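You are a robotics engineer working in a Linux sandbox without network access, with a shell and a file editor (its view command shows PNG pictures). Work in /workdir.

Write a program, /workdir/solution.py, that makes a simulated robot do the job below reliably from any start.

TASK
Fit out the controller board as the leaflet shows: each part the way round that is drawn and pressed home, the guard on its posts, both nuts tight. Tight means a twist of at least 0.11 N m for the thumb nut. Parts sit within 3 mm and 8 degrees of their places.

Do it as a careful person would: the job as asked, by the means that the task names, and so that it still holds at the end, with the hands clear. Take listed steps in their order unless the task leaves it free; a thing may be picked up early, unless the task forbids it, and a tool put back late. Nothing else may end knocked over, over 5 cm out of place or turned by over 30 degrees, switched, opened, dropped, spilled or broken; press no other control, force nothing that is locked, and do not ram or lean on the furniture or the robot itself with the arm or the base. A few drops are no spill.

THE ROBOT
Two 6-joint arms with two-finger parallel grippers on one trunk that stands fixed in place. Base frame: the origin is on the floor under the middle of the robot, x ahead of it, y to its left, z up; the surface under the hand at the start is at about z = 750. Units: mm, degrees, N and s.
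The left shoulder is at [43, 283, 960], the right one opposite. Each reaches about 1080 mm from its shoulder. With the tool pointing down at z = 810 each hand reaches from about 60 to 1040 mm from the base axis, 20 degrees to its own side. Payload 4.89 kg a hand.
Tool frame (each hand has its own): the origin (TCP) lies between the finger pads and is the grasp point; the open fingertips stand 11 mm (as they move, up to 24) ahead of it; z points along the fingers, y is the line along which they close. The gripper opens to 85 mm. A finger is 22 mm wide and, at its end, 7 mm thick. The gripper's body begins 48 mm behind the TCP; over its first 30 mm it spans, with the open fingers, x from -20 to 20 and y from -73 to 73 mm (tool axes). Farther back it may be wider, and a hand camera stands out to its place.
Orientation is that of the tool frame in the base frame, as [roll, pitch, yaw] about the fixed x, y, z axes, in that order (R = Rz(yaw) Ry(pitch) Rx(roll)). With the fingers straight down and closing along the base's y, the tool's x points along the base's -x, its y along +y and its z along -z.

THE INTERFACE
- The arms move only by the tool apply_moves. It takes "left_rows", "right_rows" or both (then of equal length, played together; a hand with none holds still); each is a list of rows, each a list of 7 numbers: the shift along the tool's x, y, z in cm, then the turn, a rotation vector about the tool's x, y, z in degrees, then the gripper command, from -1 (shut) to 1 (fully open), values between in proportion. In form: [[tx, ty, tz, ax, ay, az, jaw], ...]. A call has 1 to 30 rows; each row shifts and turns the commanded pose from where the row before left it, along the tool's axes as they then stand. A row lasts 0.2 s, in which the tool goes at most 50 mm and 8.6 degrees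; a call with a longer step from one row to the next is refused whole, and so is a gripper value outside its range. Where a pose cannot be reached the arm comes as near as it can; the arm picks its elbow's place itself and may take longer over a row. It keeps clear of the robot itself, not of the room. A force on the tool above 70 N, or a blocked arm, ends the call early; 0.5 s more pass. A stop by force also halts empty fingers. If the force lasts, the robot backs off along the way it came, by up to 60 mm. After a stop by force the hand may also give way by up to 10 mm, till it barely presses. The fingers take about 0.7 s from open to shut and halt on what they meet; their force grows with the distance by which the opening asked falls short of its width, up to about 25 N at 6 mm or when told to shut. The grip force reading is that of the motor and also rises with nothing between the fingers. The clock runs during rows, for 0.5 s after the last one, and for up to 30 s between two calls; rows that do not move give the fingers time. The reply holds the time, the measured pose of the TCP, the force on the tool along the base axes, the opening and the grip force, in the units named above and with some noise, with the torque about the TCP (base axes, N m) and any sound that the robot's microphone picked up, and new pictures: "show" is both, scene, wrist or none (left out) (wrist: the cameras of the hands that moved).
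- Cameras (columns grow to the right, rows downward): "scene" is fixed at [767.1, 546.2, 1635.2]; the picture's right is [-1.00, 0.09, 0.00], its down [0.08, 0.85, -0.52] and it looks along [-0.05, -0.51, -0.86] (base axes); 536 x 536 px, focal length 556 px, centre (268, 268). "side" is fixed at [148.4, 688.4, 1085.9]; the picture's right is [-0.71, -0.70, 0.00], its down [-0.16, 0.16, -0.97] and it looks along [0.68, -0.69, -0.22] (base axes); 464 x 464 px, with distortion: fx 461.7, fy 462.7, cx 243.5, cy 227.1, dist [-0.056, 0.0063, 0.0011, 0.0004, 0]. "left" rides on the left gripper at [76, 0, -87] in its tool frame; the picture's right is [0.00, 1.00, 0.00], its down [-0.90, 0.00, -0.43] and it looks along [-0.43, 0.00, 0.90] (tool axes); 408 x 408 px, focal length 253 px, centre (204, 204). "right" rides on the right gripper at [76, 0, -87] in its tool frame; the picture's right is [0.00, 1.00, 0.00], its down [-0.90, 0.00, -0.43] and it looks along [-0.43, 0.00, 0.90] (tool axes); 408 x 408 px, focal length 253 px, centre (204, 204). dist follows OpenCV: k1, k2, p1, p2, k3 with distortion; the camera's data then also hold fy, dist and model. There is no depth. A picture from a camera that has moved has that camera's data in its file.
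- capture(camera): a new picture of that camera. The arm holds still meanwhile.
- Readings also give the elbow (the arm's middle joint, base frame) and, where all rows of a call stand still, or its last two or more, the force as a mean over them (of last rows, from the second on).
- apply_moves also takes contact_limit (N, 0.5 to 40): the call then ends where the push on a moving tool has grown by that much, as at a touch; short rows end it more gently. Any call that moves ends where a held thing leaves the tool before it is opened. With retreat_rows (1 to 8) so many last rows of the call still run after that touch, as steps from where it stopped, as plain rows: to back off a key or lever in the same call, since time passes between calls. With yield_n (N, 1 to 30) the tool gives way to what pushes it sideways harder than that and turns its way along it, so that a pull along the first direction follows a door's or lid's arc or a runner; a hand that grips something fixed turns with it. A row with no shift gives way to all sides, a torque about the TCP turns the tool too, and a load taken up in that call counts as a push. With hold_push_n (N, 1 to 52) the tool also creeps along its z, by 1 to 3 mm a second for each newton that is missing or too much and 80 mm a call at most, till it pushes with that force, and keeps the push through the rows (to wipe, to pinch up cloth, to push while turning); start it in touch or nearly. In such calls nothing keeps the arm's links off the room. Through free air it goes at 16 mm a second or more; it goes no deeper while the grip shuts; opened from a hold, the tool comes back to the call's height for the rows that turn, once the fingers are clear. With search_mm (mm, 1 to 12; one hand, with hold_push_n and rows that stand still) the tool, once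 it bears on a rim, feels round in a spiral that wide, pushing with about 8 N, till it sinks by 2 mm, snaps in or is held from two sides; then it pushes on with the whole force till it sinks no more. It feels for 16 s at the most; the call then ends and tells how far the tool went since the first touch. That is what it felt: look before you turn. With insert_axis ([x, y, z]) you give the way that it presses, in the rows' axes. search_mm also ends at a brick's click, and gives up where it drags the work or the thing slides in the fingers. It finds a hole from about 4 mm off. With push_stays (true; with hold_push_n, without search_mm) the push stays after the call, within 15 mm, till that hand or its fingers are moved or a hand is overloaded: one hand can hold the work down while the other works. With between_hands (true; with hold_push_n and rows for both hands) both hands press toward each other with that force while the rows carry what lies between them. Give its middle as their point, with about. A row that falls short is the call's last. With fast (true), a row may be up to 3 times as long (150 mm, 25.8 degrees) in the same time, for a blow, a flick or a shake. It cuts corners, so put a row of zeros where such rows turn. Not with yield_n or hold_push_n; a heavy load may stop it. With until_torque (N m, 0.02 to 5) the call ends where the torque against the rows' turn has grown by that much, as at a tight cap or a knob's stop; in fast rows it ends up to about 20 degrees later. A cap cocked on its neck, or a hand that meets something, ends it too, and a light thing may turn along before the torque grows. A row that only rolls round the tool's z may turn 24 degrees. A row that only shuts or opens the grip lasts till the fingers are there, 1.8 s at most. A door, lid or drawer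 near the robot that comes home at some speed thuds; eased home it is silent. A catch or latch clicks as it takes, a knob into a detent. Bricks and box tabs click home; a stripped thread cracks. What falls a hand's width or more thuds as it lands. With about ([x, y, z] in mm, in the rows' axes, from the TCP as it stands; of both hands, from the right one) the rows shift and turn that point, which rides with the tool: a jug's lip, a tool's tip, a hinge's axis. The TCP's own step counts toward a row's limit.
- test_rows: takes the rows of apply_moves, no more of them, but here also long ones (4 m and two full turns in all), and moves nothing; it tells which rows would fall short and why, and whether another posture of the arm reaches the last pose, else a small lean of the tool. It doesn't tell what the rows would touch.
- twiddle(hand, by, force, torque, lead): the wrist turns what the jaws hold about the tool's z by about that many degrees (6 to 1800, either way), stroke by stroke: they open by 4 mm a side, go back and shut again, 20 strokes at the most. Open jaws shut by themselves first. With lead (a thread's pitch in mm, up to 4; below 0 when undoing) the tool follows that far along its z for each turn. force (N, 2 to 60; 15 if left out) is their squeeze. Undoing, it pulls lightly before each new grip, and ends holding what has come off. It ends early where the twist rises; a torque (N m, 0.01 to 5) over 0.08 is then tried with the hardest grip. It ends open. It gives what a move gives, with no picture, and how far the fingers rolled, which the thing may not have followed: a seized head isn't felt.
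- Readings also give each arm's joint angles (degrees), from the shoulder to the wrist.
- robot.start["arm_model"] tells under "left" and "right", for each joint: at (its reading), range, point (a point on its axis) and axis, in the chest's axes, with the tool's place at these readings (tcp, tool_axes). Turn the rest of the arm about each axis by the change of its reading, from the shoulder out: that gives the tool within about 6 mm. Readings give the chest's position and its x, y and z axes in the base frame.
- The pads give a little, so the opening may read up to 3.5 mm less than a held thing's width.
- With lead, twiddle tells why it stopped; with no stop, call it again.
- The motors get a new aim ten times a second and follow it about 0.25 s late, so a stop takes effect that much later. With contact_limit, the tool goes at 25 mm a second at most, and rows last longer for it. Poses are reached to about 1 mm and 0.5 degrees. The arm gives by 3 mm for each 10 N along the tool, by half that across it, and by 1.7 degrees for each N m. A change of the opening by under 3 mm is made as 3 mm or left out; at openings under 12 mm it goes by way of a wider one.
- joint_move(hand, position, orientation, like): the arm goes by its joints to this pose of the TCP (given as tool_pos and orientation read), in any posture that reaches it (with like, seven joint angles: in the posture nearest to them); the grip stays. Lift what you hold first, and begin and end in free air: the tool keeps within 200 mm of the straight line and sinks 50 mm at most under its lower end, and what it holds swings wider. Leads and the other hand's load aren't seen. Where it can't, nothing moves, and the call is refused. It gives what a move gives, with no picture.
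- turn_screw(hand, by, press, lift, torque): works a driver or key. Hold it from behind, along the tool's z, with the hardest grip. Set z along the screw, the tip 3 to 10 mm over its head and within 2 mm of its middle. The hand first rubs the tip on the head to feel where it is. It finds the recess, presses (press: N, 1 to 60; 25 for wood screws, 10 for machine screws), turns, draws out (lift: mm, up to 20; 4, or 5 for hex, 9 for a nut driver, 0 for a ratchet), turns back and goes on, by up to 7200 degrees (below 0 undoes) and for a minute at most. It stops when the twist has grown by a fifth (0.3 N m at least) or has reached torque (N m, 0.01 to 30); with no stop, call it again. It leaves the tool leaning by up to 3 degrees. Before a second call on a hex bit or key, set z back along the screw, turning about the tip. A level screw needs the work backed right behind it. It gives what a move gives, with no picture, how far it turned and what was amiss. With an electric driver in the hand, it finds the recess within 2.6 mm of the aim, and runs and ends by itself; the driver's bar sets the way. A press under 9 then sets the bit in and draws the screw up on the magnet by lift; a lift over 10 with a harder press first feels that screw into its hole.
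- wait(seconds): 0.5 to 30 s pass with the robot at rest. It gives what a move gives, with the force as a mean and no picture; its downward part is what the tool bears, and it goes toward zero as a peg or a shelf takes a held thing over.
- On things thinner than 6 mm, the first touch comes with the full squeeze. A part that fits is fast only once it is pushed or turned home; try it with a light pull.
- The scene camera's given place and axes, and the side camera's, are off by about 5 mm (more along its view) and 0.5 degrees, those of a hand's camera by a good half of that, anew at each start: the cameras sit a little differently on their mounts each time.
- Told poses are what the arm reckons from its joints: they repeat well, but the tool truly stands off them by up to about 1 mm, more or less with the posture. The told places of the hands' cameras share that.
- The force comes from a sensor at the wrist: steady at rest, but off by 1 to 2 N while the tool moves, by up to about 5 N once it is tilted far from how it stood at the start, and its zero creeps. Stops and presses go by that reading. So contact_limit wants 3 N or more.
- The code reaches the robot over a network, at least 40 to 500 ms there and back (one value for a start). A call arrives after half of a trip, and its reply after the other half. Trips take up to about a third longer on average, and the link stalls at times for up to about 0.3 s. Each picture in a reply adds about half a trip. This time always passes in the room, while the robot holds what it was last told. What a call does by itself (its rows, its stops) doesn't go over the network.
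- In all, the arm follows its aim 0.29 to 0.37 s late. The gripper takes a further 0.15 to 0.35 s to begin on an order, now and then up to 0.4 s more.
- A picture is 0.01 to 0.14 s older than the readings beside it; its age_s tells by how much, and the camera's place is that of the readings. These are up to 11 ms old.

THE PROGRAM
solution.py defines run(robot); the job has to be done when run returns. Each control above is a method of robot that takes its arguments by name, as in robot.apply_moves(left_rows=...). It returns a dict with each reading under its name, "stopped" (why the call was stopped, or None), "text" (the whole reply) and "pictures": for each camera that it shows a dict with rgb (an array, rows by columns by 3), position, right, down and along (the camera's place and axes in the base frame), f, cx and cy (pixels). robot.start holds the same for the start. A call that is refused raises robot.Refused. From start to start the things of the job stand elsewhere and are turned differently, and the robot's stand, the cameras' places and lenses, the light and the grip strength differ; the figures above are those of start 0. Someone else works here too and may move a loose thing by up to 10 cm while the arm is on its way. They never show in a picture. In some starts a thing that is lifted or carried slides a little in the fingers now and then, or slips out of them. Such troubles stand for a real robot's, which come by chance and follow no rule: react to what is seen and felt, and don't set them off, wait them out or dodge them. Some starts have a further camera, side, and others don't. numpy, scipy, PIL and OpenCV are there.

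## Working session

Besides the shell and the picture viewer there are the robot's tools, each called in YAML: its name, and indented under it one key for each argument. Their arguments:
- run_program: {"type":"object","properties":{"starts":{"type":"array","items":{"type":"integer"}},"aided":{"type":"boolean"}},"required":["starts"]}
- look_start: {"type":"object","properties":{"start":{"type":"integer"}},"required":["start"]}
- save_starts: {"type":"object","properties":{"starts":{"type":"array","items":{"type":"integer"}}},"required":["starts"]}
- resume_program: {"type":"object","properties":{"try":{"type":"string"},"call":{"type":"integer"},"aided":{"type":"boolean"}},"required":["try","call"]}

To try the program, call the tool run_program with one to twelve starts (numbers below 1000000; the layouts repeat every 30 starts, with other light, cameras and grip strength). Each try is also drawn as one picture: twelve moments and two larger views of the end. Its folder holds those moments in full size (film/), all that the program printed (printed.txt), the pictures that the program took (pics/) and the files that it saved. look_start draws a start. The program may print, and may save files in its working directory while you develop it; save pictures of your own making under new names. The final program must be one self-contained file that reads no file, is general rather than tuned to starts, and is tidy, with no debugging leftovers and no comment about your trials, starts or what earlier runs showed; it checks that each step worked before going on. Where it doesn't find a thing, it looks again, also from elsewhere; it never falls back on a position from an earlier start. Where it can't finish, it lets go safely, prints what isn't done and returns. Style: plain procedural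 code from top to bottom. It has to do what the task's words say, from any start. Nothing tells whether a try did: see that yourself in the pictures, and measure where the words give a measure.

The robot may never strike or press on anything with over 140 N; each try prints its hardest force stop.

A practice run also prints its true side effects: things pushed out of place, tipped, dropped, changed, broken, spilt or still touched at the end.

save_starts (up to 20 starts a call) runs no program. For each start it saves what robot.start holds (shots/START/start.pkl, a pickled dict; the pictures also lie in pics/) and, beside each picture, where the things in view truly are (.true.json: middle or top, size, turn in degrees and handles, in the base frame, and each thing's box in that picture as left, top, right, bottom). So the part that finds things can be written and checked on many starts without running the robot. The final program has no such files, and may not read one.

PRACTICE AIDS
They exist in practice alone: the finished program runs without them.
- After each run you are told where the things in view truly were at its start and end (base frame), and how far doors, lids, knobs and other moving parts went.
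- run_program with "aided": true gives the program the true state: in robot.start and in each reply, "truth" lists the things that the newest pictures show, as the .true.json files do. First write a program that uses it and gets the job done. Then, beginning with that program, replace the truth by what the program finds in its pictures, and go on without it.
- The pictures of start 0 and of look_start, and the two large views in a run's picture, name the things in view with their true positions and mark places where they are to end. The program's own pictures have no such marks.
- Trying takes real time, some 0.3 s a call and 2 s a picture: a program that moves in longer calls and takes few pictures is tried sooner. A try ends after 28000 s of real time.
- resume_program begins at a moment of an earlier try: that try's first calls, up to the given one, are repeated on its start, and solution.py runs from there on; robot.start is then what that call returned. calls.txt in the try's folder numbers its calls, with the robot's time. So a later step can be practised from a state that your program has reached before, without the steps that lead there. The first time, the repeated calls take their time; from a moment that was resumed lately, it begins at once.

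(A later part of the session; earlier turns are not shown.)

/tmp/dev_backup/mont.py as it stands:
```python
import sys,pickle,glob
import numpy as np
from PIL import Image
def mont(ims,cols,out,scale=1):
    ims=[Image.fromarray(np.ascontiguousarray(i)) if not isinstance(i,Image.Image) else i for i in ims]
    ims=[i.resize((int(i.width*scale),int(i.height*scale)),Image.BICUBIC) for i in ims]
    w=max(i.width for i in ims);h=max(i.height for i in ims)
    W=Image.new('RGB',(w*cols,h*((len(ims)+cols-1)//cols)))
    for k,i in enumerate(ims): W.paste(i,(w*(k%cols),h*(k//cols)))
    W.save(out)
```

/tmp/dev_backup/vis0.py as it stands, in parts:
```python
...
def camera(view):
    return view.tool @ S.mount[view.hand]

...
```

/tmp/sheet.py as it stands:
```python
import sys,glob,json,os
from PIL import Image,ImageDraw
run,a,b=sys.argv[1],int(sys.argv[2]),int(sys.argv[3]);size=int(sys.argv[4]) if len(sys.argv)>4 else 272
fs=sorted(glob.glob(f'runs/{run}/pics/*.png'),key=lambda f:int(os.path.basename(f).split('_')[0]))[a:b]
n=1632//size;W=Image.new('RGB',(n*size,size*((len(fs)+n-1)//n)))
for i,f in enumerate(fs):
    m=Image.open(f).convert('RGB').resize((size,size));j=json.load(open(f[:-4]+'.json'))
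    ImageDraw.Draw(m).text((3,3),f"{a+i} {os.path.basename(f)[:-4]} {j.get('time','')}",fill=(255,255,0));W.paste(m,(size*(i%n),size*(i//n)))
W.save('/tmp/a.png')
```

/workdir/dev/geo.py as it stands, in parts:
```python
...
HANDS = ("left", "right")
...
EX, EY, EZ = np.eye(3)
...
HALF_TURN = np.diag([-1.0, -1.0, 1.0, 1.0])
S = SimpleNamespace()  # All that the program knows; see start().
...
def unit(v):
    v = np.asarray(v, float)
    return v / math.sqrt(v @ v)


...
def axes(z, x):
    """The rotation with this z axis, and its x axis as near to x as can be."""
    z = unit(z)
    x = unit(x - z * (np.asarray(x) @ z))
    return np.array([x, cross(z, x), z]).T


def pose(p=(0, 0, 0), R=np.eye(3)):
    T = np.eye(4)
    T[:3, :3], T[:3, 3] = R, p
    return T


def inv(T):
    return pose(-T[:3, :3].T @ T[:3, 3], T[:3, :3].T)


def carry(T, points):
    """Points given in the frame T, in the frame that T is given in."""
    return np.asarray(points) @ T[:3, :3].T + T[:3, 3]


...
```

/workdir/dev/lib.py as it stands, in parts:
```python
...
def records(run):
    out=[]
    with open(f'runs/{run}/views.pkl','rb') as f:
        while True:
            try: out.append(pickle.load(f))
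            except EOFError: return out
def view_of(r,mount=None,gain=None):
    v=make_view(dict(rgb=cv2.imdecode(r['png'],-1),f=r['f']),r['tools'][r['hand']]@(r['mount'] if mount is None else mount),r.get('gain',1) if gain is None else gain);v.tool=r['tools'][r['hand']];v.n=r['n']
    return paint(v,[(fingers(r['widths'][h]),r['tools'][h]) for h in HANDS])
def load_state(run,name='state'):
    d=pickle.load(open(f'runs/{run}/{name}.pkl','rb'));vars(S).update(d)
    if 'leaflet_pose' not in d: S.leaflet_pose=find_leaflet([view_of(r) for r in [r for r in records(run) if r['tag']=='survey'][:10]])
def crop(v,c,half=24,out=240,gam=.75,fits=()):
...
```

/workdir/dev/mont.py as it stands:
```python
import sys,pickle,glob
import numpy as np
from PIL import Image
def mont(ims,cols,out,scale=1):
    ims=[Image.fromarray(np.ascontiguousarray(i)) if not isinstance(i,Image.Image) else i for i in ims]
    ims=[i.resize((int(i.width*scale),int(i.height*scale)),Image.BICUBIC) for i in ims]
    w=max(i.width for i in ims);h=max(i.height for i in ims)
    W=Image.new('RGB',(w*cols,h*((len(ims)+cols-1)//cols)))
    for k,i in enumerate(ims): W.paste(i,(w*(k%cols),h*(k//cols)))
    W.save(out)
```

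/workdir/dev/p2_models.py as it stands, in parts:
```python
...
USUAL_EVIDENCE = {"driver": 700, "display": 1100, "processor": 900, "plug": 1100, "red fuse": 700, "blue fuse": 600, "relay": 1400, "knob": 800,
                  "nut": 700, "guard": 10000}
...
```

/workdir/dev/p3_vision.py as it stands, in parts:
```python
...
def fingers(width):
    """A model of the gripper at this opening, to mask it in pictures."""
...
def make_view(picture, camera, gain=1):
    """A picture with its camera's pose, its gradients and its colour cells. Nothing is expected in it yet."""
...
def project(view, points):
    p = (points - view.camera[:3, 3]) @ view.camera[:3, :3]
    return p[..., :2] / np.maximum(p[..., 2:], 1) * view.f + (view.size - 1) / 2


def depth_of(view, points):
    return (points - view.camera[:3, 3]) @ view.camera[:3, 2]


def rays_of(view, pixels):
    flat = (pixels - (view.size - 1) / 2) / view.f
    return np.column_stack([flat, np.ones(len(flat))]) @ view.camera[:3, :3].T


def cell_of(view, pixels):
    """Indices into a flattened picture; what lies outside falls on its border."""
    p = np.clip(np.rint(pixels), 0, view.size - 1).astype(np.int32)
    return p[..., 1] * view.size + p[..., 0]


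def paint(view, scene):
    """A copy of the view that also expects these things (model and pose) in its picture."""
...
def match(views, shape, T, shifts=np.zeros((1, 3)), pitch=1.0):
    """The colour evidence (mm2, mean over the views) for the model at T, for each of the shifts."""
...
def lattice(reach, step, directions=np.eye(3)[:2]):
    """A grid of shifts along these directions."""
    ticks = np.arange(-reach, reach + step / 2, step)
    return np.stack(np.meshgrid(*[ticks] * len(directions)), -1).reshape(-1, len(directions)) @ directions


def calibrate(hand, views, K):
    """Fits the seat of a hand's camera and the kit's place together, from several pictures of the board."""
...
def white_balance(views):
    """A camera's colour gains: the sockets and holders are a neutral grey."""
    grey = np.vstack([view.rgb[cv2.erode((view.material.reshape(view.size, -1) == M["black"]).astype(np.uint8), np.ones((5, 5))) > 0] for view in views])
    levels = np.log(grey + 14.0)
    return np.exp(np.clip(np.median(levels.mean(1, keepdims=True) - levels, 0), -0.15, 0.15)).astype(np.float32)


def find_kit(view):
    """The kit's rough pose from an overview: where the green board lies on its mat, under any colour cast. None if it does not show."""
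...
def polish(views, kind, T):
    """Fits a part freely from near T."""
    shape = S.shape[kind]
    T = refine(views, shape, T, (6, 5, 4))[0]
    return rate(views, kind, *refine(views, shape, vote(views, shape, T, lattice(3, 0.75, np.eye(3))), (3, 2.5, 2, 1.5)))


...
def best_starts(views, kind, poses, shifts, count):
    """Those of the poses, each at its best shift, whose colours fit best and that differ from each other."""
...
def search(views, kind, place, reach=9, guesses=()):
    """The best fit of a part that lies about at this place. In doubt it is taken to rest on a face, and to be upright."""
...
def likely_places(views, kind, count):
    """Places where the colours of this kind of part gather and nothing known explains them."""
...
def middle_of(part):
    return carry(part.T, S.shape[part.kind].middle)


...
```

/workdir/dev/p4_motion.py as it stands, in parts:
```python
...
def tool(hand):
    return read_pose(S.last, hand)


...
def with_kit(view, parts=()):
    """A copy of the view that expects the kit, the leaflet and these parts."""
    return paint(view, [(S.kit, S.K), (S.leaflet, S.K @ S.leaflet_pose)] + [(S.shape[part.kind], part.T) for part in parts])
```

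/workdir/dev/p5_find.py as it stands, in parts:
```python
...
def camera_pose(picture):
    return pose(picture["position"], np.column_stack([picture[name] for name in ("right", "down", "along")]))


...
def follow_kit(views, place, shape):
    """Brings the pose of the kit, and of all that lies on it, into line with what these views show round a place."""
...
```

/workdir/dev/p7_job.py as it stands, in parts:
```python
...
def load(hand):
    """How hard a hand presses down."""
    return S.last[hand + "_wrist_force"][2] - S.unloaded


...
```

View /tmp/b.png

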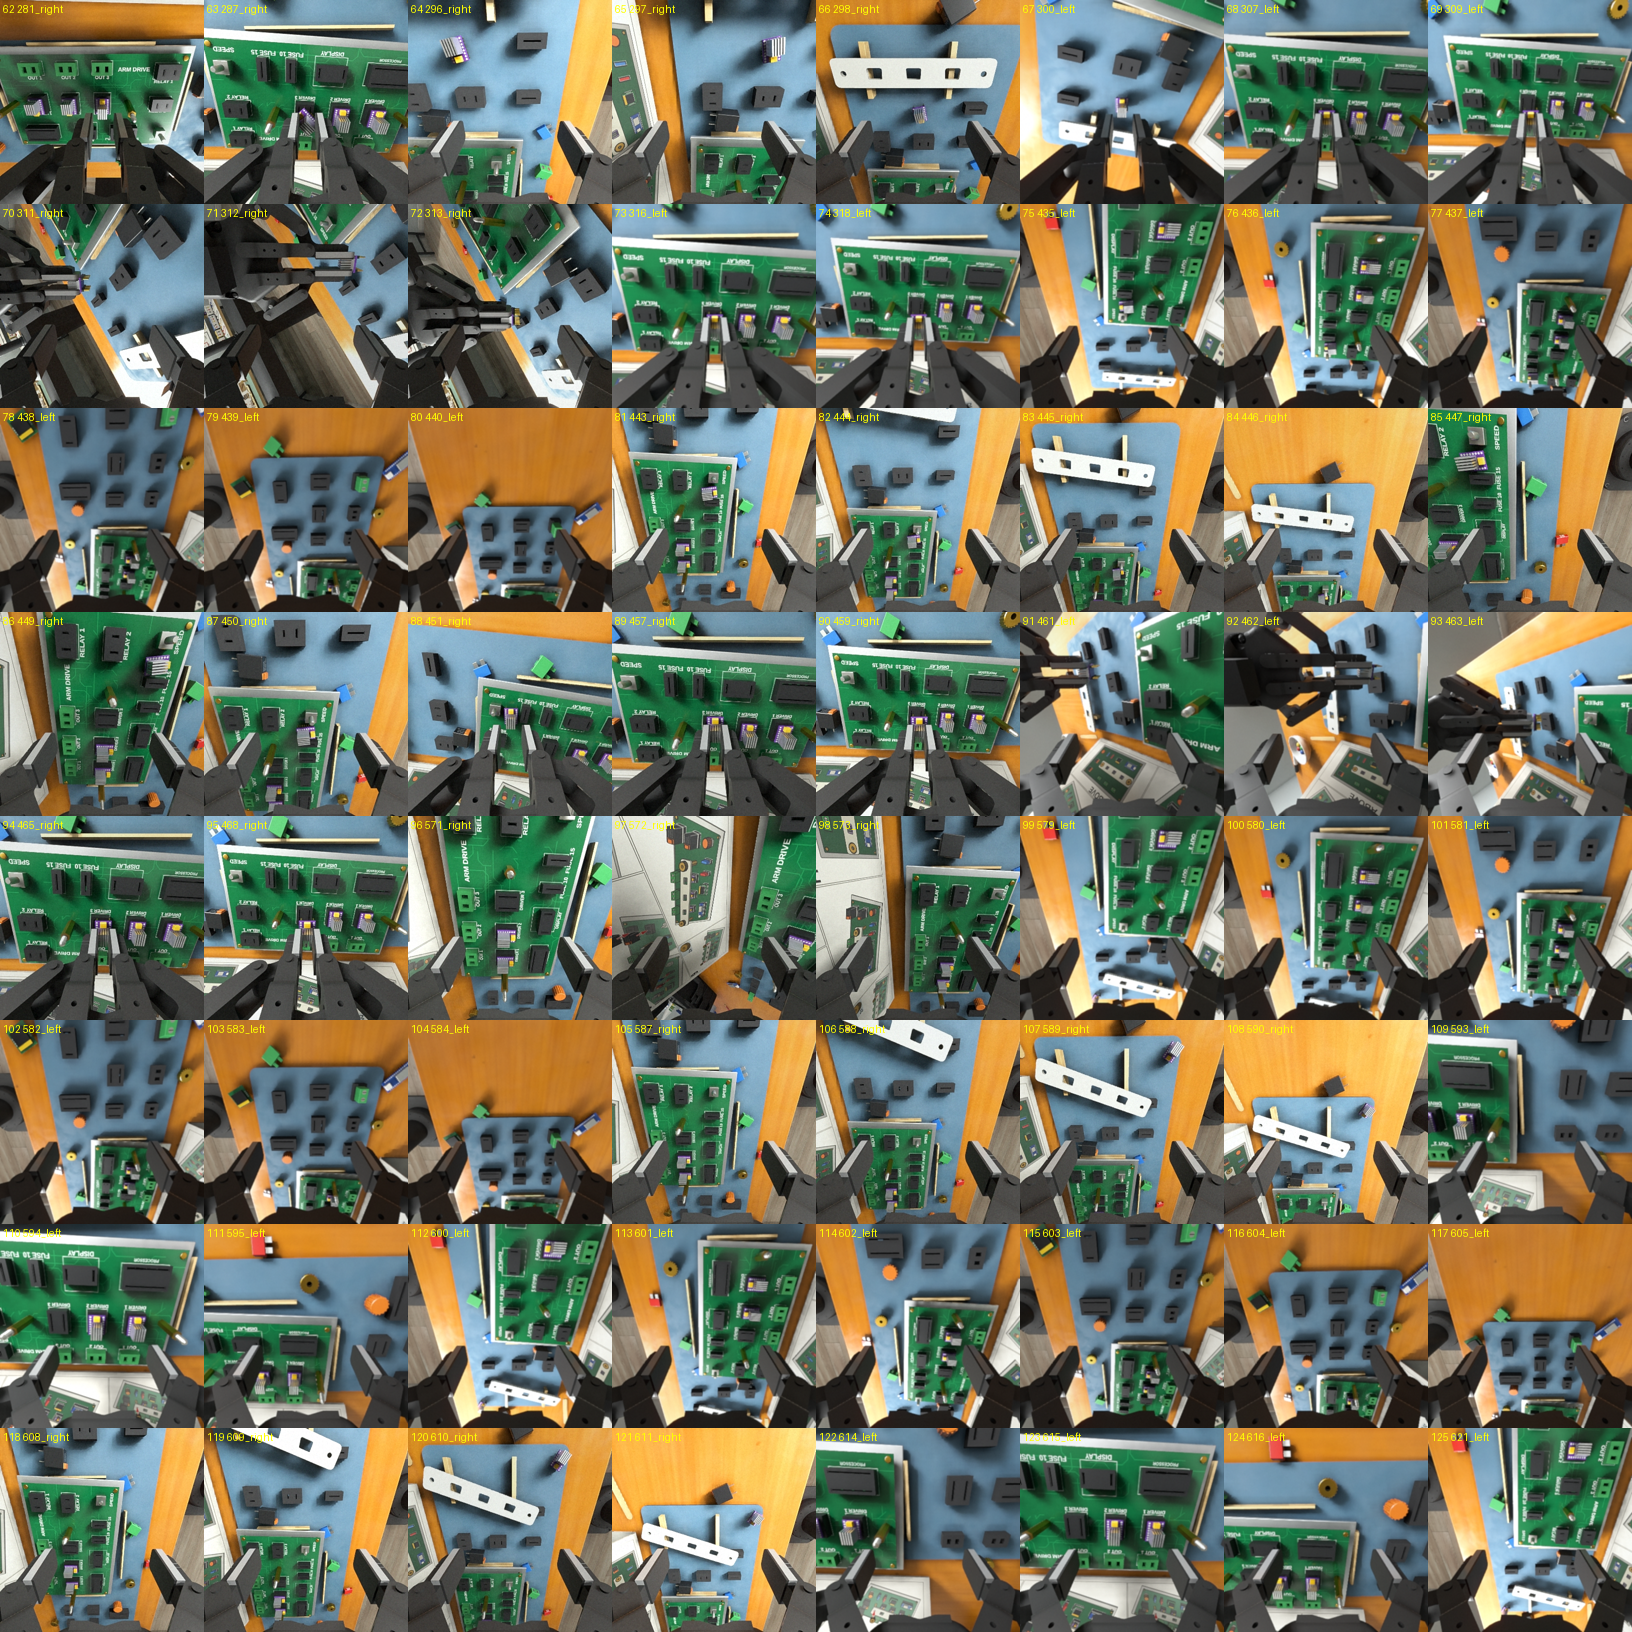

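View /tmp/a.png

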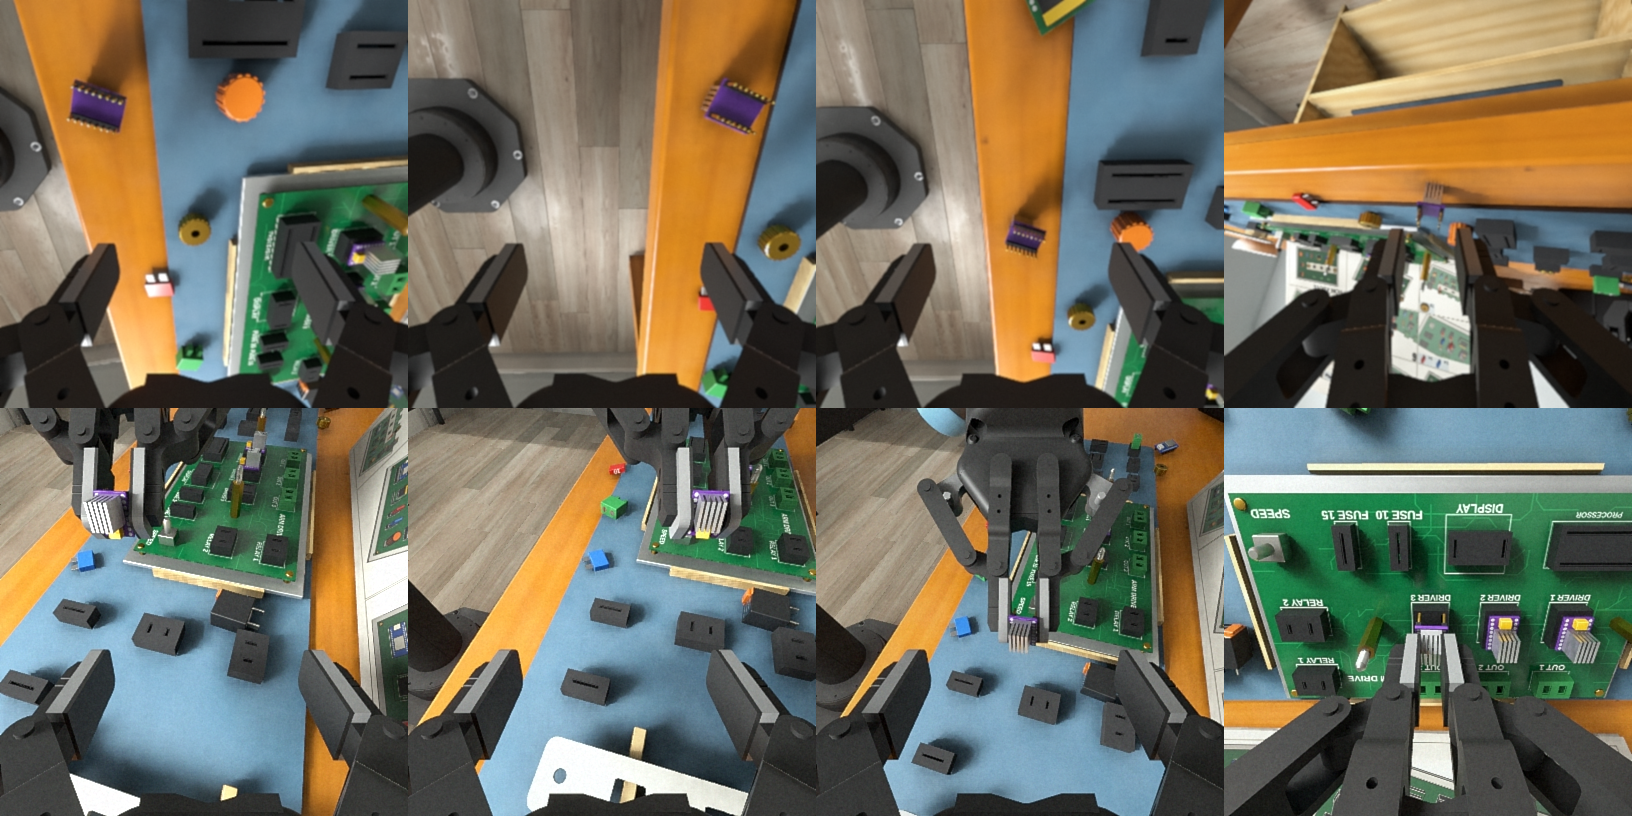

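```bash
cd /workdir; ls runs/020_start128/pics/*.png | wc -l; ls runs/020_start128/pics/*.png | xargs -n1 basename | sort -n | awk -F_ 'NR>1 && $1-p>40 {print NR-1, p, $1} {p=$1}' | tr '\n' ';'; python /tmp/sheet.py 020_start128 126 190 204
```

```text
277
155 644 733;159 737 836;164 846 934;181 965 1046;191 1108 1188;195 1192 1233;201 1259 1345;205 1349 1441;223 1475 1557;227 1561 1653;232 1662 1744;
```

View /tmp/a.png

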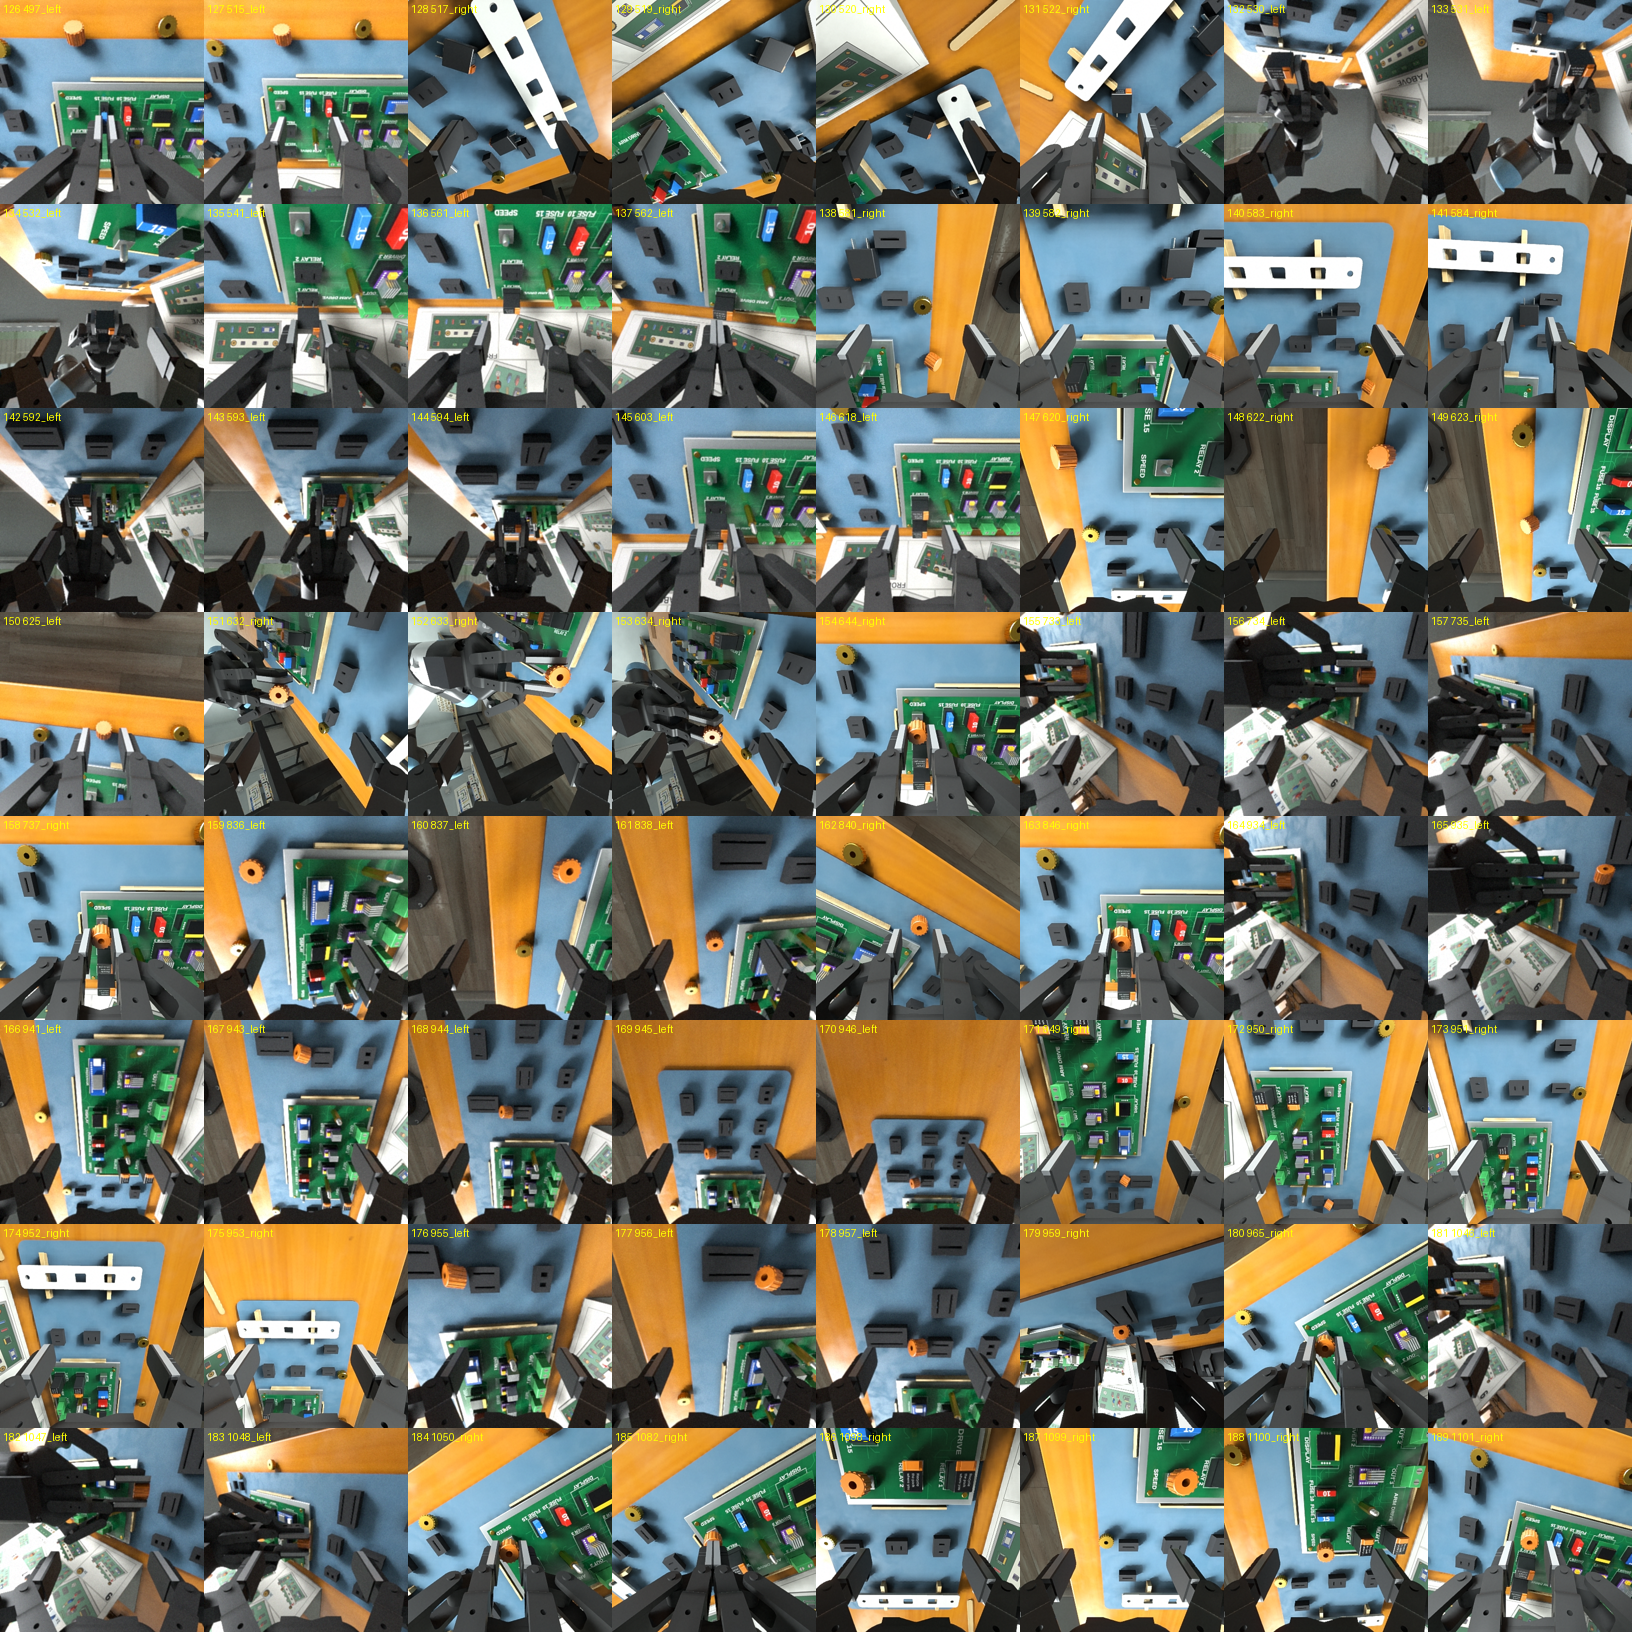

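```bash
cd /workdir; ls runs | tr '\n' ' ' | sed 's/00[1-9]_start[0-9]* //g'; echo; python3 - <<'EOF'
import re,glob,collections
n=collections.Counter()
for f in sorted(glob.glob('runs/01[2-8]_*/log.txt')):
    for l in open(f):
        m=re.search(r"inspect (.*?) (left|right) .* tilt ([\d.]+) score ([\d.]+) .*\('(.*?)', \[(.*?)\], (.*?), (.*?)\)",l)
        if m and float(m[4])>.45 and m[8]!='None':
            n[m[1]]+=1
            if abs(float(m[3])-float(m[8]))>25: print(f[5:-8],l.strip()[:200])
        if 'TURNED' in l: print(f,l.strip())
print(n)
EOF
```

```text
010_start0 010_start5 011_start0 012_start0 012_start2 013_start10 013_start11 013_start12 013_start13 013_start14 013_start15 013_start16 013_start3 013_start5 013_start7 013_start8 013_start9 014_start47 014_start48 014_start49 014_start50 014_start51 014_start52 014_start53 014_start54 014_start55 014_start56 014_start57 014_start58 015_start30 015_start31 015_start32 015_start33 015_start34 015_start35 015_start36 015_start37 015_start38 015_start42 015_start44 015_start59 016_start61 016_start64 016_start66 016_start77 016_start78 016_start79 016_start80 016_start81 016_start82 016_start83 016_start84 016_start85 017_start60 017_start62 017_start63 017_start65 017_start67 017_start68 017_start69 017_start70 017_start71 017_start72 017_start73 017_start74 018_start75 018_start76 018_start86 018_start87 018_start88 018_start89 018_start91 018_start92 018_start93 018_start94 018_start95 018_start97 019_start75 020_start120 020_start121 020_start122 020_start123 020_start124 020_start125 020_start126 020_start127 020_start128 020_start129 020_start130 020_start131 
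013_start7 1287.9 inspect blue fuse left [826.35  55.42 769.2 ] moved [ 0.92 -0.43  1.22] 3.7 tilt 3.7 score 0.86 0.36 ('blue fuse', [827.0, 56.0, 776.0], 4.0, 180)
013_start7 1367.3 inspect blue fuse right [ 833.63 -106.38  779.46] moved [ 0.76 -1.02  0.66] 3.4 tilt 3.3 score 0.73 0.25 ('blue fuse', [833.0, -106.0, 785.0], 90.0, 180)
Counter({'driver': 246, 'plug': 232, 'nut': 135, 'relay': 130, 'red fuse': 106, 'blue fuse': 105, 'display': 93, 'guard': 77, 'processor': 72, 'knob': 62})
```

```bash
cd /workdir; export OMP_NUM_THREADS=1; cat > dev/cases.py <<'EOF'
exec(open('dev/lib.py').read())
def remember(*a): pass
def fits(run):
    out=[]
    with open(f'runs/{run}/fits.pkl','rb') as f:
        while True:
            try: out.append(pickle.load(f))
            except EOFError: return out
def cases(pattern,kinds,tags=('inspect','present','seat')):
    for run in sorted(glob.glob('runs/'+pattern)):
        run=run[5:]
        try: load_state(run);F=fits(run)
        except Exception as e: continue
        R={r['n']:r for r in records(run)}
        for f in F:
            tag=f['tag'].split()[0]
            if f['kind'] not in kinds or tag not in tags: continue
            rs=[R[n] for n in f['ns']]
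            if tag=='seat' and rs[0]['widths'][rs[0]['hand']]>43: continue
            if tag=='inspect' and f['score']<.45: continue
            S.K=rs[0]['K'];S.held=dict.fromkeys(HANDS)
            S.parts=[SimpleNamespace(kind=k,T=T) for k,T in f['parts'] if not(k==f['kind'] and np.linalg.norm(carry(T,S.shape[k].middle)-carry(f['T'],S.shape[k].middle))<14)]
            yield run,tag,f,[with_kit(view_of(r),S.parts) for r in rs]
EOF
cat > /tmp/k1.py <<'EOF'
exec(open('dev/cases.py').read())
out=[];ims={0:[],1:[]}
for run,tag,f,views in cases('01[4-8]_*',['knob']):
    T=f['T']
    for v in views:
        for end,(z,s) in enumerate(((0.5,-1),(15.5,1))):
            c=carry(T,[0,0,z]);cos=s*T[:3,2]@unit(v.camera[:3,3]-c)
            if cos>.15:
                pts=carry(T,lattice(9,.5)+z*EZ);cells=cell_of(v,project(v,pts))
                rgb=v.rgb.reshape(-1,3)[cells].reshape(37,37,3);vis=(v.depth[cells]>depth_of(v,pts)-1.5).reshape(37,37)
                out.append((run,tag,end,cos,rgb,vis,f['time']))
pickle.dump(out,open('/tmp/knob.pkl','wb'))
EOF
time python /tmp/k1.py; cat > /tmp/k2.py <<'EOF'
import pickle,numpy as np,cv2
D=pickle.load(open('/tmp/knob.pkl','rb'))
rows=[]
for end in (0,1):
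    E=sorted([d for d in D if d[2]==end],key=lambda d:d[3]);print(len(E))
    E=E[::max(1,len(E)//110)][:132]
    T=[]
    for d in E:
        m=cv2.resize(np.where(d[5][...,None],d[4],d[4]//2+np.uint8([0,0,100])),(74,74),interpolation=cv2.INTER_NEAREST).copy()
        cv2.putText(m,'%s%.2f'%(d[1][0],d[3]),(1,9),0,.33,(255,255,255));T.append(m)
    T+=[T[0]*0]*(-len(T)%22)
    rows+=[np.hstack(T[i:i+22]) for i in range(0,len(T),22)]+[np.zeros((10,22*74,3),'u1')]
cv2.imwrite('/tmp/a.png',np.vstack(rows)[...,::-1])
EOF
python /tmp/k2.py
```

```text
1
211
real	1m20.356s
user	1m15.656s
sys	0m3.968s
```

View /tmp/a.png

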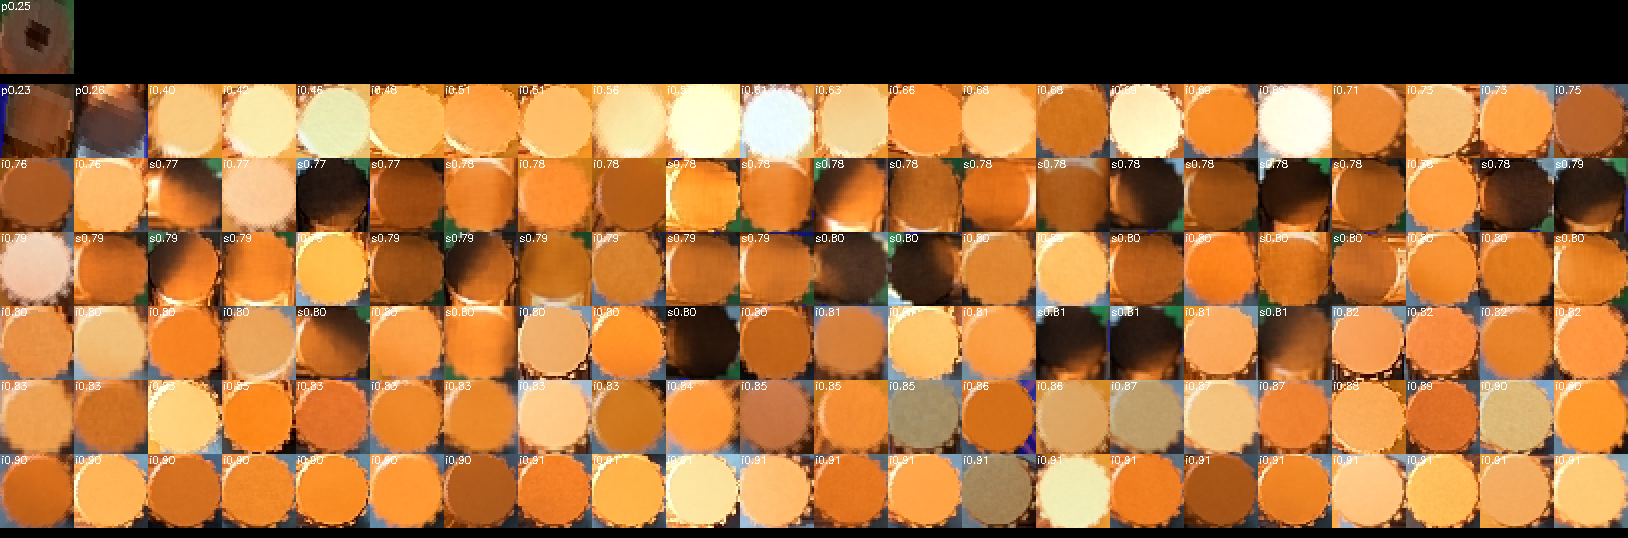

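```bash
cd /workdir; export OMP_NUM_THREADS=1; cat >> dev/cases.py <<'EOF'
def pic(run,name):
    j=json.load(open(f'runs/{run}/pics/{name}.json'));j['rgb']=cv2.imread(f'runs/{run}/pics/{name}.png')[...,::-1].copy();return j
def pic_view(run,name,width=85):
    hand=name.split('_')[1];j=pic(run,name);C=camera_pose(j);u,_,vt=np.linalg.svd(C[:3,:3]);C[:3,:3]=u@vt
    G=C@inv(S.told_mount);v=make_view(j,G@S.mount[hand],S.gain[hand]);v.tool=G;v.n=name
    return paint(v,[(fingers(width),G)])
def boot(run):
    z=unit([-.43,0,.9]);S.told_mount=pickle.load(open('runs/018_start75/state.pkl','rb'))['told_mount']
    S.mount,S.gain=dict.fromkeys(HANDS,S.told_mount),dict.fromkeys(HANDS,1);S.parts=[];S.held=dict.fromkeys(HANDS)
    j=pic(run,'000_scene');S.K=find_kit(make_view(j,camera_pose(j)))
    names=sorted((os.path.basename(f)[:-4] for f in glob.glob(f'runs/{run}/pics/*.png')),key=lambda n:int(n.split('_')[0]))
    names=[n for n in names if not n.startswith('000')]
    for hand,ns in (('right',names[:6]),('left',names[6:12])):
        views=[pic_view(run,n) for n in ns];S.K,sh=calibrate(hand,views,S.K);S.gain[hand]=white_balance([with_kit(v) for v in views])
    print(S.K[:3,3],sh)
    return names
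EOF
cat > /tmp/k3.py <<'EOF'
exec(open('dev/cases.py').read())
run='020_start128';names=boot(run);names=['']*4+names
out=[];ims=[]
off=[i for i,n in enumerate(names) if n=='620_right'][0]-147
for idx in ((147,148,149),(159,160,161),(176,177,178),(186,187,188)):
    views=[pic_view(run,names[i+off]) for i in idx]
    follow_kit(views,S.K[:3,3],S.kit)
    views=[with_kit(v) for v in views]
    fit=max([search(views,'knob',p) for p in likely_places(views,'knob',2)],key=lambda f:f.score)
    print(idx,middle_of(fit),fit.T[:3,2],fit.score,fit.share)
    T=fit.T
    for v in views:
        ims.append(crop(v,middle_of(fit),20,200,1,[(S.shape['knob'],T)]))
        for end,(z,s) in enumerate(((0.5,-1),(15.5,1))):
            c=carry(T,[0,0,z]);cos=s*T[:3,2]@unit(v.camera[:3,3]-c)
            if cos>.15:
                pts=carry(T,lattice(9,.5)+z*EZ);cells=cell_of(v,project(v,pts))
                rgb=v.rgb.reshape(-1,3)[cells].reshape(37,37,3);vis=(v.depth[cells]>depth_of(v,pts)-1.5).reshape(37,37)
                out.append((run,'i%d'%idx[0],end,cos,rgb,vis,0))
pickle.dump(out,open('/tmp/knob128.pkl','wb'))
cv2.imwrite('/tmp/a.png',np.vstack([np.hstack(ims[:6]),np.hstack(ims[6:])])[...,::-1])
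EOF
time python /tmp/k3.py
```

```text
[870.24  -0.11 755.76] [0.34 0.45 0.34 0.38 0.35 0.33]
(147, 148, 149) [746.3  -85.86 761.44] [-0.77 -0.03  0.64] 0.6589818173549056 0.2204197931962497
(159, 160, 161) [772.85  99.4  763.23] [-0.    0.03  1.  ] 0.9576833942838514 0.275575412390154
(176, 177, 178) [831.1  179.71 768.66] [-0.84  0.19  0.5 ] 0.9941286570109144 0.28837350843581844
(186, 187, 188) [833.57 -89.85 794.94] [0. 0. 1.] 0.7604661049584286 0.20494067497269738
real	0m31.262s
user	0m30.771s
sys	0m0.448s
```

View /tmp/a.png

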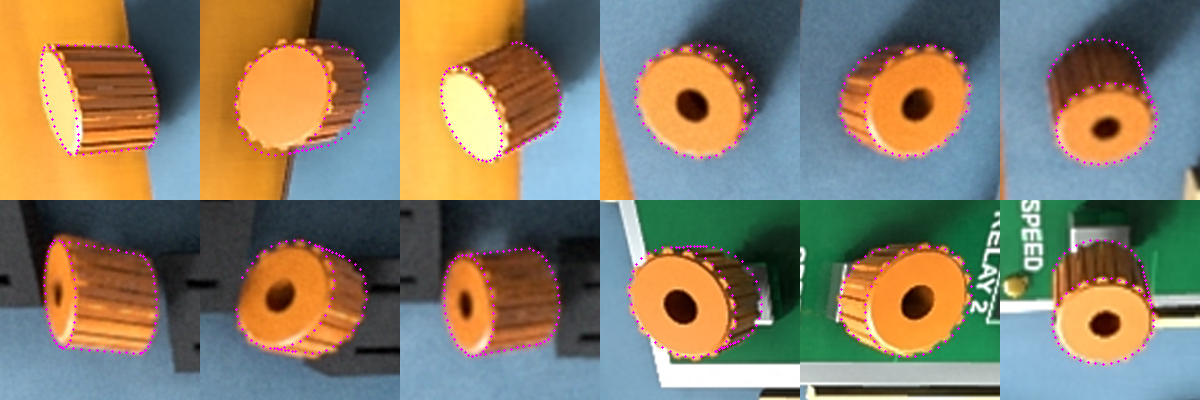

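```bash
cd /workdir; export OMP_NUM_THREADS=1; cat > /tmp/w1.py <<'EOF'
import sys
exec(open('dev/cases.py').read())
out=[]
for run,tag,f,views in cases(sys.argv[1],['driver','display','nut'],('present','seat','inspect')):
    kind,T=f['kind'],f['T'];shape=S.shape[kind]
    if tag=='inspect' and kind!='nut' and T[2,2]>-.5 and np.random.rand()<.7: continue
    F=pose((0,0,15.1),np.diag([1,-1,-1.])) if kind=='nut' else HALF_TURN
    r=[]
    for reach in (1,3):
        sh=lattice(reach,1,np.eye(3)) if tag!='seat' else lattice(reach,1,axes(T[:3,3]-views[0].camera[:3,3],views[0].tool[:3,1])[:,:2].T)
        r+=[match(views,shape,U,sh,.5 if reach==1 else .8).max()/USUAL_EVIDENCE[kind] for U in (T,T@F)]
    if tag!='seat':
        for U in (T,T@F):
            g=polish(views,kind,U);r+=[g.score,g.share,g.colour]
    out.append((run,tag,kind,f['time'],round(T[2,2],2),r))
pickle.dump(out,open(sys.argv[2],'wb'))
EOF
(python /tmp/w1.py '01[67]_start[67]*' /tmp/w_a.pkl > /tmp/w_a.txt 2>&1 &); cat > /tmp/k4.py <<'EOF'
import pickle,numpy as np
g=np.arange(-9,9.1,.5);R=np.hypot(*np.meshgrid(g,g))
for f in ('knob','knob128'):
    D=pickle.load(open(f'/tmp/{f}.pkl','rb'));o=[]
    for d in D:
        L=np.log(d[4][...,0]+14.);ok=d[5][R<7].mean()
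        o.append((round(np.percentile(L[(R>5.5)&(R<7)],25)-np.percentile(L[R<2.6],20),2),d[1],d[2],round(d[3],2),round(ok,2)))
    o.sort();print(f,o if f!='knob' else (o[:3],o[-12:]))
EOF
python /tmp/k4.py | sed 's/np.float64//g'; time python /tmp/w1.py '018_*' /tmp/w_b.pkl
```

```text
knob ([((-0.7), 'seat', 1, (0.78), (1.0)), ((-0.68), 'seat', 1, (0.79), (1.0)), ((-0.59), 'seat', 1, (0.79), (1.0))], [((0.0), 'inspect', 1, (0.98), (1.0)), ((0.0), 'inspect', 1, (0.98), (1.0)), ((0.0), 'inspect', 1, (0.98), (1.0)), ((0.0), 'inspect', 1, (0.99), (1.0)), ((0.0), 'inspect', 1, (0.99), (1.0)), ((0.0), 'inspect', 1, (0.99), (1.0)), ((0.0), 'inspect', 1, (0.99), (1.0)), ((0.01), 'inspect', 1, (0.73), (1.0)), ((0.01), 'inspect', 1, (0.91), (1.0)), ((0.01), 'inspect', 1, (0.92), (1.0)), ((0.02), 'inspect', 1, (0.93), (1.0)), ((0.84), 'present', 0, (0.25), (1.0))])
knob128 [((0.0), 'i147', 1, (0.23), (1.0)), ((0.0), 'i147', 1, (0.49), (1.0)), ((0.0), 'i147', 1, (0.86), (1.0)), ((0.71), 'i176', 1, (0.27), (1.0)), ((1.09), 'i176', 1, (0.87), (1.0)), ((1.1), 'i176', 1, (0.48), (1.0)), ((1.34), 'i159', 1, (0.76), (1.0)), ((1.36), 'i186', 1, (0.82), (1.0)), ((1.43), 'i159', 1, (0.96), (1.0)), ((1.47), 'i159', 1, (0.91), (1.0)), ((1.58), 'i186', 1, (0.9), (1.0)), ((1.66), 'i186', 1, (0.9), (1.0))]
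real	1m44.401s
user	1m42.139s
sys	0m1.043s
```

```bash
cd /workdir; export OMP_NUM_THREADS=1; sleep 45; cat /tmp/w_a.txt; cat > /tmp/w2.py <<'EOF'
import pickle,numpy as np,collections
np.set_printoptions(precision=2,suppress=True,linewidth=200)
D=pickle.load(open('/tmp/w_a.pkl','rb'))+pickle.load(open('/tmp/w_b.pkl','rb'))
G=collections.defaultdict(list)
for d in D: G[d[2],d[1]].append(d)
for k in sorted(G):
    A=np.array([d[5] for d in G[k]]);print(k,len(A))
    print('   colour r1',np.percentile(A[:,0]-A[:,1],[0,3,10,50,100]),' r3',np.percentile(A[:,2]-A[:,3],[0,3,10,50,100]))
    if A.shape[1]>4: print('   score ratio',np.percentile(A[:,4]/A[:,7],[0,3,10,50,100]),'colour polished',np.percentile(A[:,6]-A[:,9],[0,3,10,50,100]))
EOF
python /tmp/w2.py; cat > /tmp/k5.py <<'EOF'
exec(open('dev/cases.py').read())
run='020_start131';names=boot(run)
ims=[];kind='driver';shape=S.shape[kind]
views=[with_kit(pic_view(run,n)) for n in ('132_left','133_left','134_left')]
fit=search(views,kind,np.array([578,209,762.]));print(fit.score,fit.T[:3,:3])
for U in (fit.T,fit.T@HALF_TURN):
    g=polish(views,kind,U);print(g.score,g.share,g.colour,middle_of(g),match(views,shape,U,lattice(1,1,np.eye(3)),.5).max()/700)
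    ims+=[crop(v,middle_of(g),20,200,.8,[(shape,g.T)]) for v in views]
views=[with_kit(pic_view(run,n)) for n in ('144_right','145_right','146_right')]
A=np.zeros((3,3));b=np.zeros(3)
for v,uv in zip(views,((110,106),(303,106),(207,218))):
    d=unit(rays_of(v,np.array([uv],float))[0]);P=np.eye(3)-np.outer(d,d);A+=P;b+=P@v.camera[:3,3]
c=np.linalg.solve(A,b);print(c)
Rs=Rotation.random(500,random_state=1).as_matrix()
st=best_starts(views,kind,[pose(c-R@shape.middle,R) for R in Rs],lattice(4,2,np.eye(3)),6)
fit=max((polish(views,kind,T) for T in st),key=lambda f:f.score)
for U in (fit.T,fit.T@HALF_TURN):
    g=polish(views,kind,U);print(g.score,g.share,g.colour,middle_of(g),[match(views,shape,U,lattice(r,1,np.eye(3)),.5).max()/700 for r in (1,3)])
    ims+=[crop(v,middle_of(g),20,200,.8,[(shape,g.T)]) for v in views]
cv2.imwrite('/tmp/a.png',np.vstack([np.hstack(ims[:6]),np.hstack(ims[6:])])[...,::-1])
EOF
python /tmp/k5.py
```

```text
('display', 'inspect') 8
   colour r1 [0.36 0.37 0.4  0.44 0.46]  r3 [0.36 0.37 0.4  0.44 0.46]
   score ratio [1.39 1.39 1.4  1.65 1.87] colour polished [0.35 0.37 0.4  0.44 0.45]
('display', 'seat') 30
   colour r1 [0.12 0.16 0.24 0.34 0.43]  r3 [0.1  0.13 0.23 0.33 0.41]
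('driver', 'inspect') 34
   colour r1 [0.   0.12 0.2  0.31 0.46]  r3 [0.   0.12 0.2  0.3  0.45]
   score ratio [1.06 1.29 1.31 1.47 2.1 ] colour polished [0.04 0.12 0.21 0.33 0.49]
('driver', 'present') 92
   colour r1 [0.04 0.11 0.16 0.27 0.43]  r3 [0.04 0.08 0.15 0.24 0.43]
   score ratio [ 1.06  1.36  1.56  1.95 17.01] colour polished [-0.01  0.12  0.17  0.31  0.52]
('driver', 'seat') 94
   colour r1 [0.11 0.14 0.16 0.21 0.37]  r3 [0.1  0.12 0.15 0.21 0.38]
('nut', 'inspect') 70
   colour r1 [0.04 0.05 0.06 0.1  0.13]  r3 [0.03 0.05 0.07 0.1  0.13]
   score ratio [1.1  1.12 1.15 1.21 1.42] colour polished [0.03 0.05 0.07 0.11 0.15]
('nut', 'present') 4
   colour r1 [-0.04 -0.03 -0.01  0.06  0.07]  r3 [-0.05 -0.04 -0.02  0.04  0.07]
   score ratio [1.02 1.05 1.12 1.46 1.7 ] colour polished [-0.03 -0.02 -0.01  0.06  0.12]
('nut', 'seat') 62
   colour r1 [-0.03  0.01  0.02  0.05  0.1 ]  r3 [-0.02  0.02  0.02  0.05  0.1 ]
[720.23  49.06 754.09] [0.35 0.43 0.33 0.36 0.34 0.3 ]
0.5828779091277255 [[ 0.93 -0.36  0.  ]
 [-0.36 -0.93  0.  ]
 [ 0.   -0.   -1.  ]]
0.5648489103772232 0.17117430574622652 0.6455658491814734 [578.06 208.52 761.97] 0.7177278499384576
0.6082977151009231 0.18410349142884627 0.7039524016088841 [578.01 208.3  761.94] 0.7141488196433898
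[ 685.35 -107.09  834.24]
0.5920553786193105 0.20113758801485085 0.5970941131623274 [ 685.38 -108.71  833.32] [np.float64(0.5988570014193427), np.float64(0.5988570014193427)]
0.33649689974635844 0.12358250258903658 0.2664925411502577 [ 685.36 -108.74  833.42] [np.float64(0.33000014489103147), np.float64(0.3757238953455428)]
```

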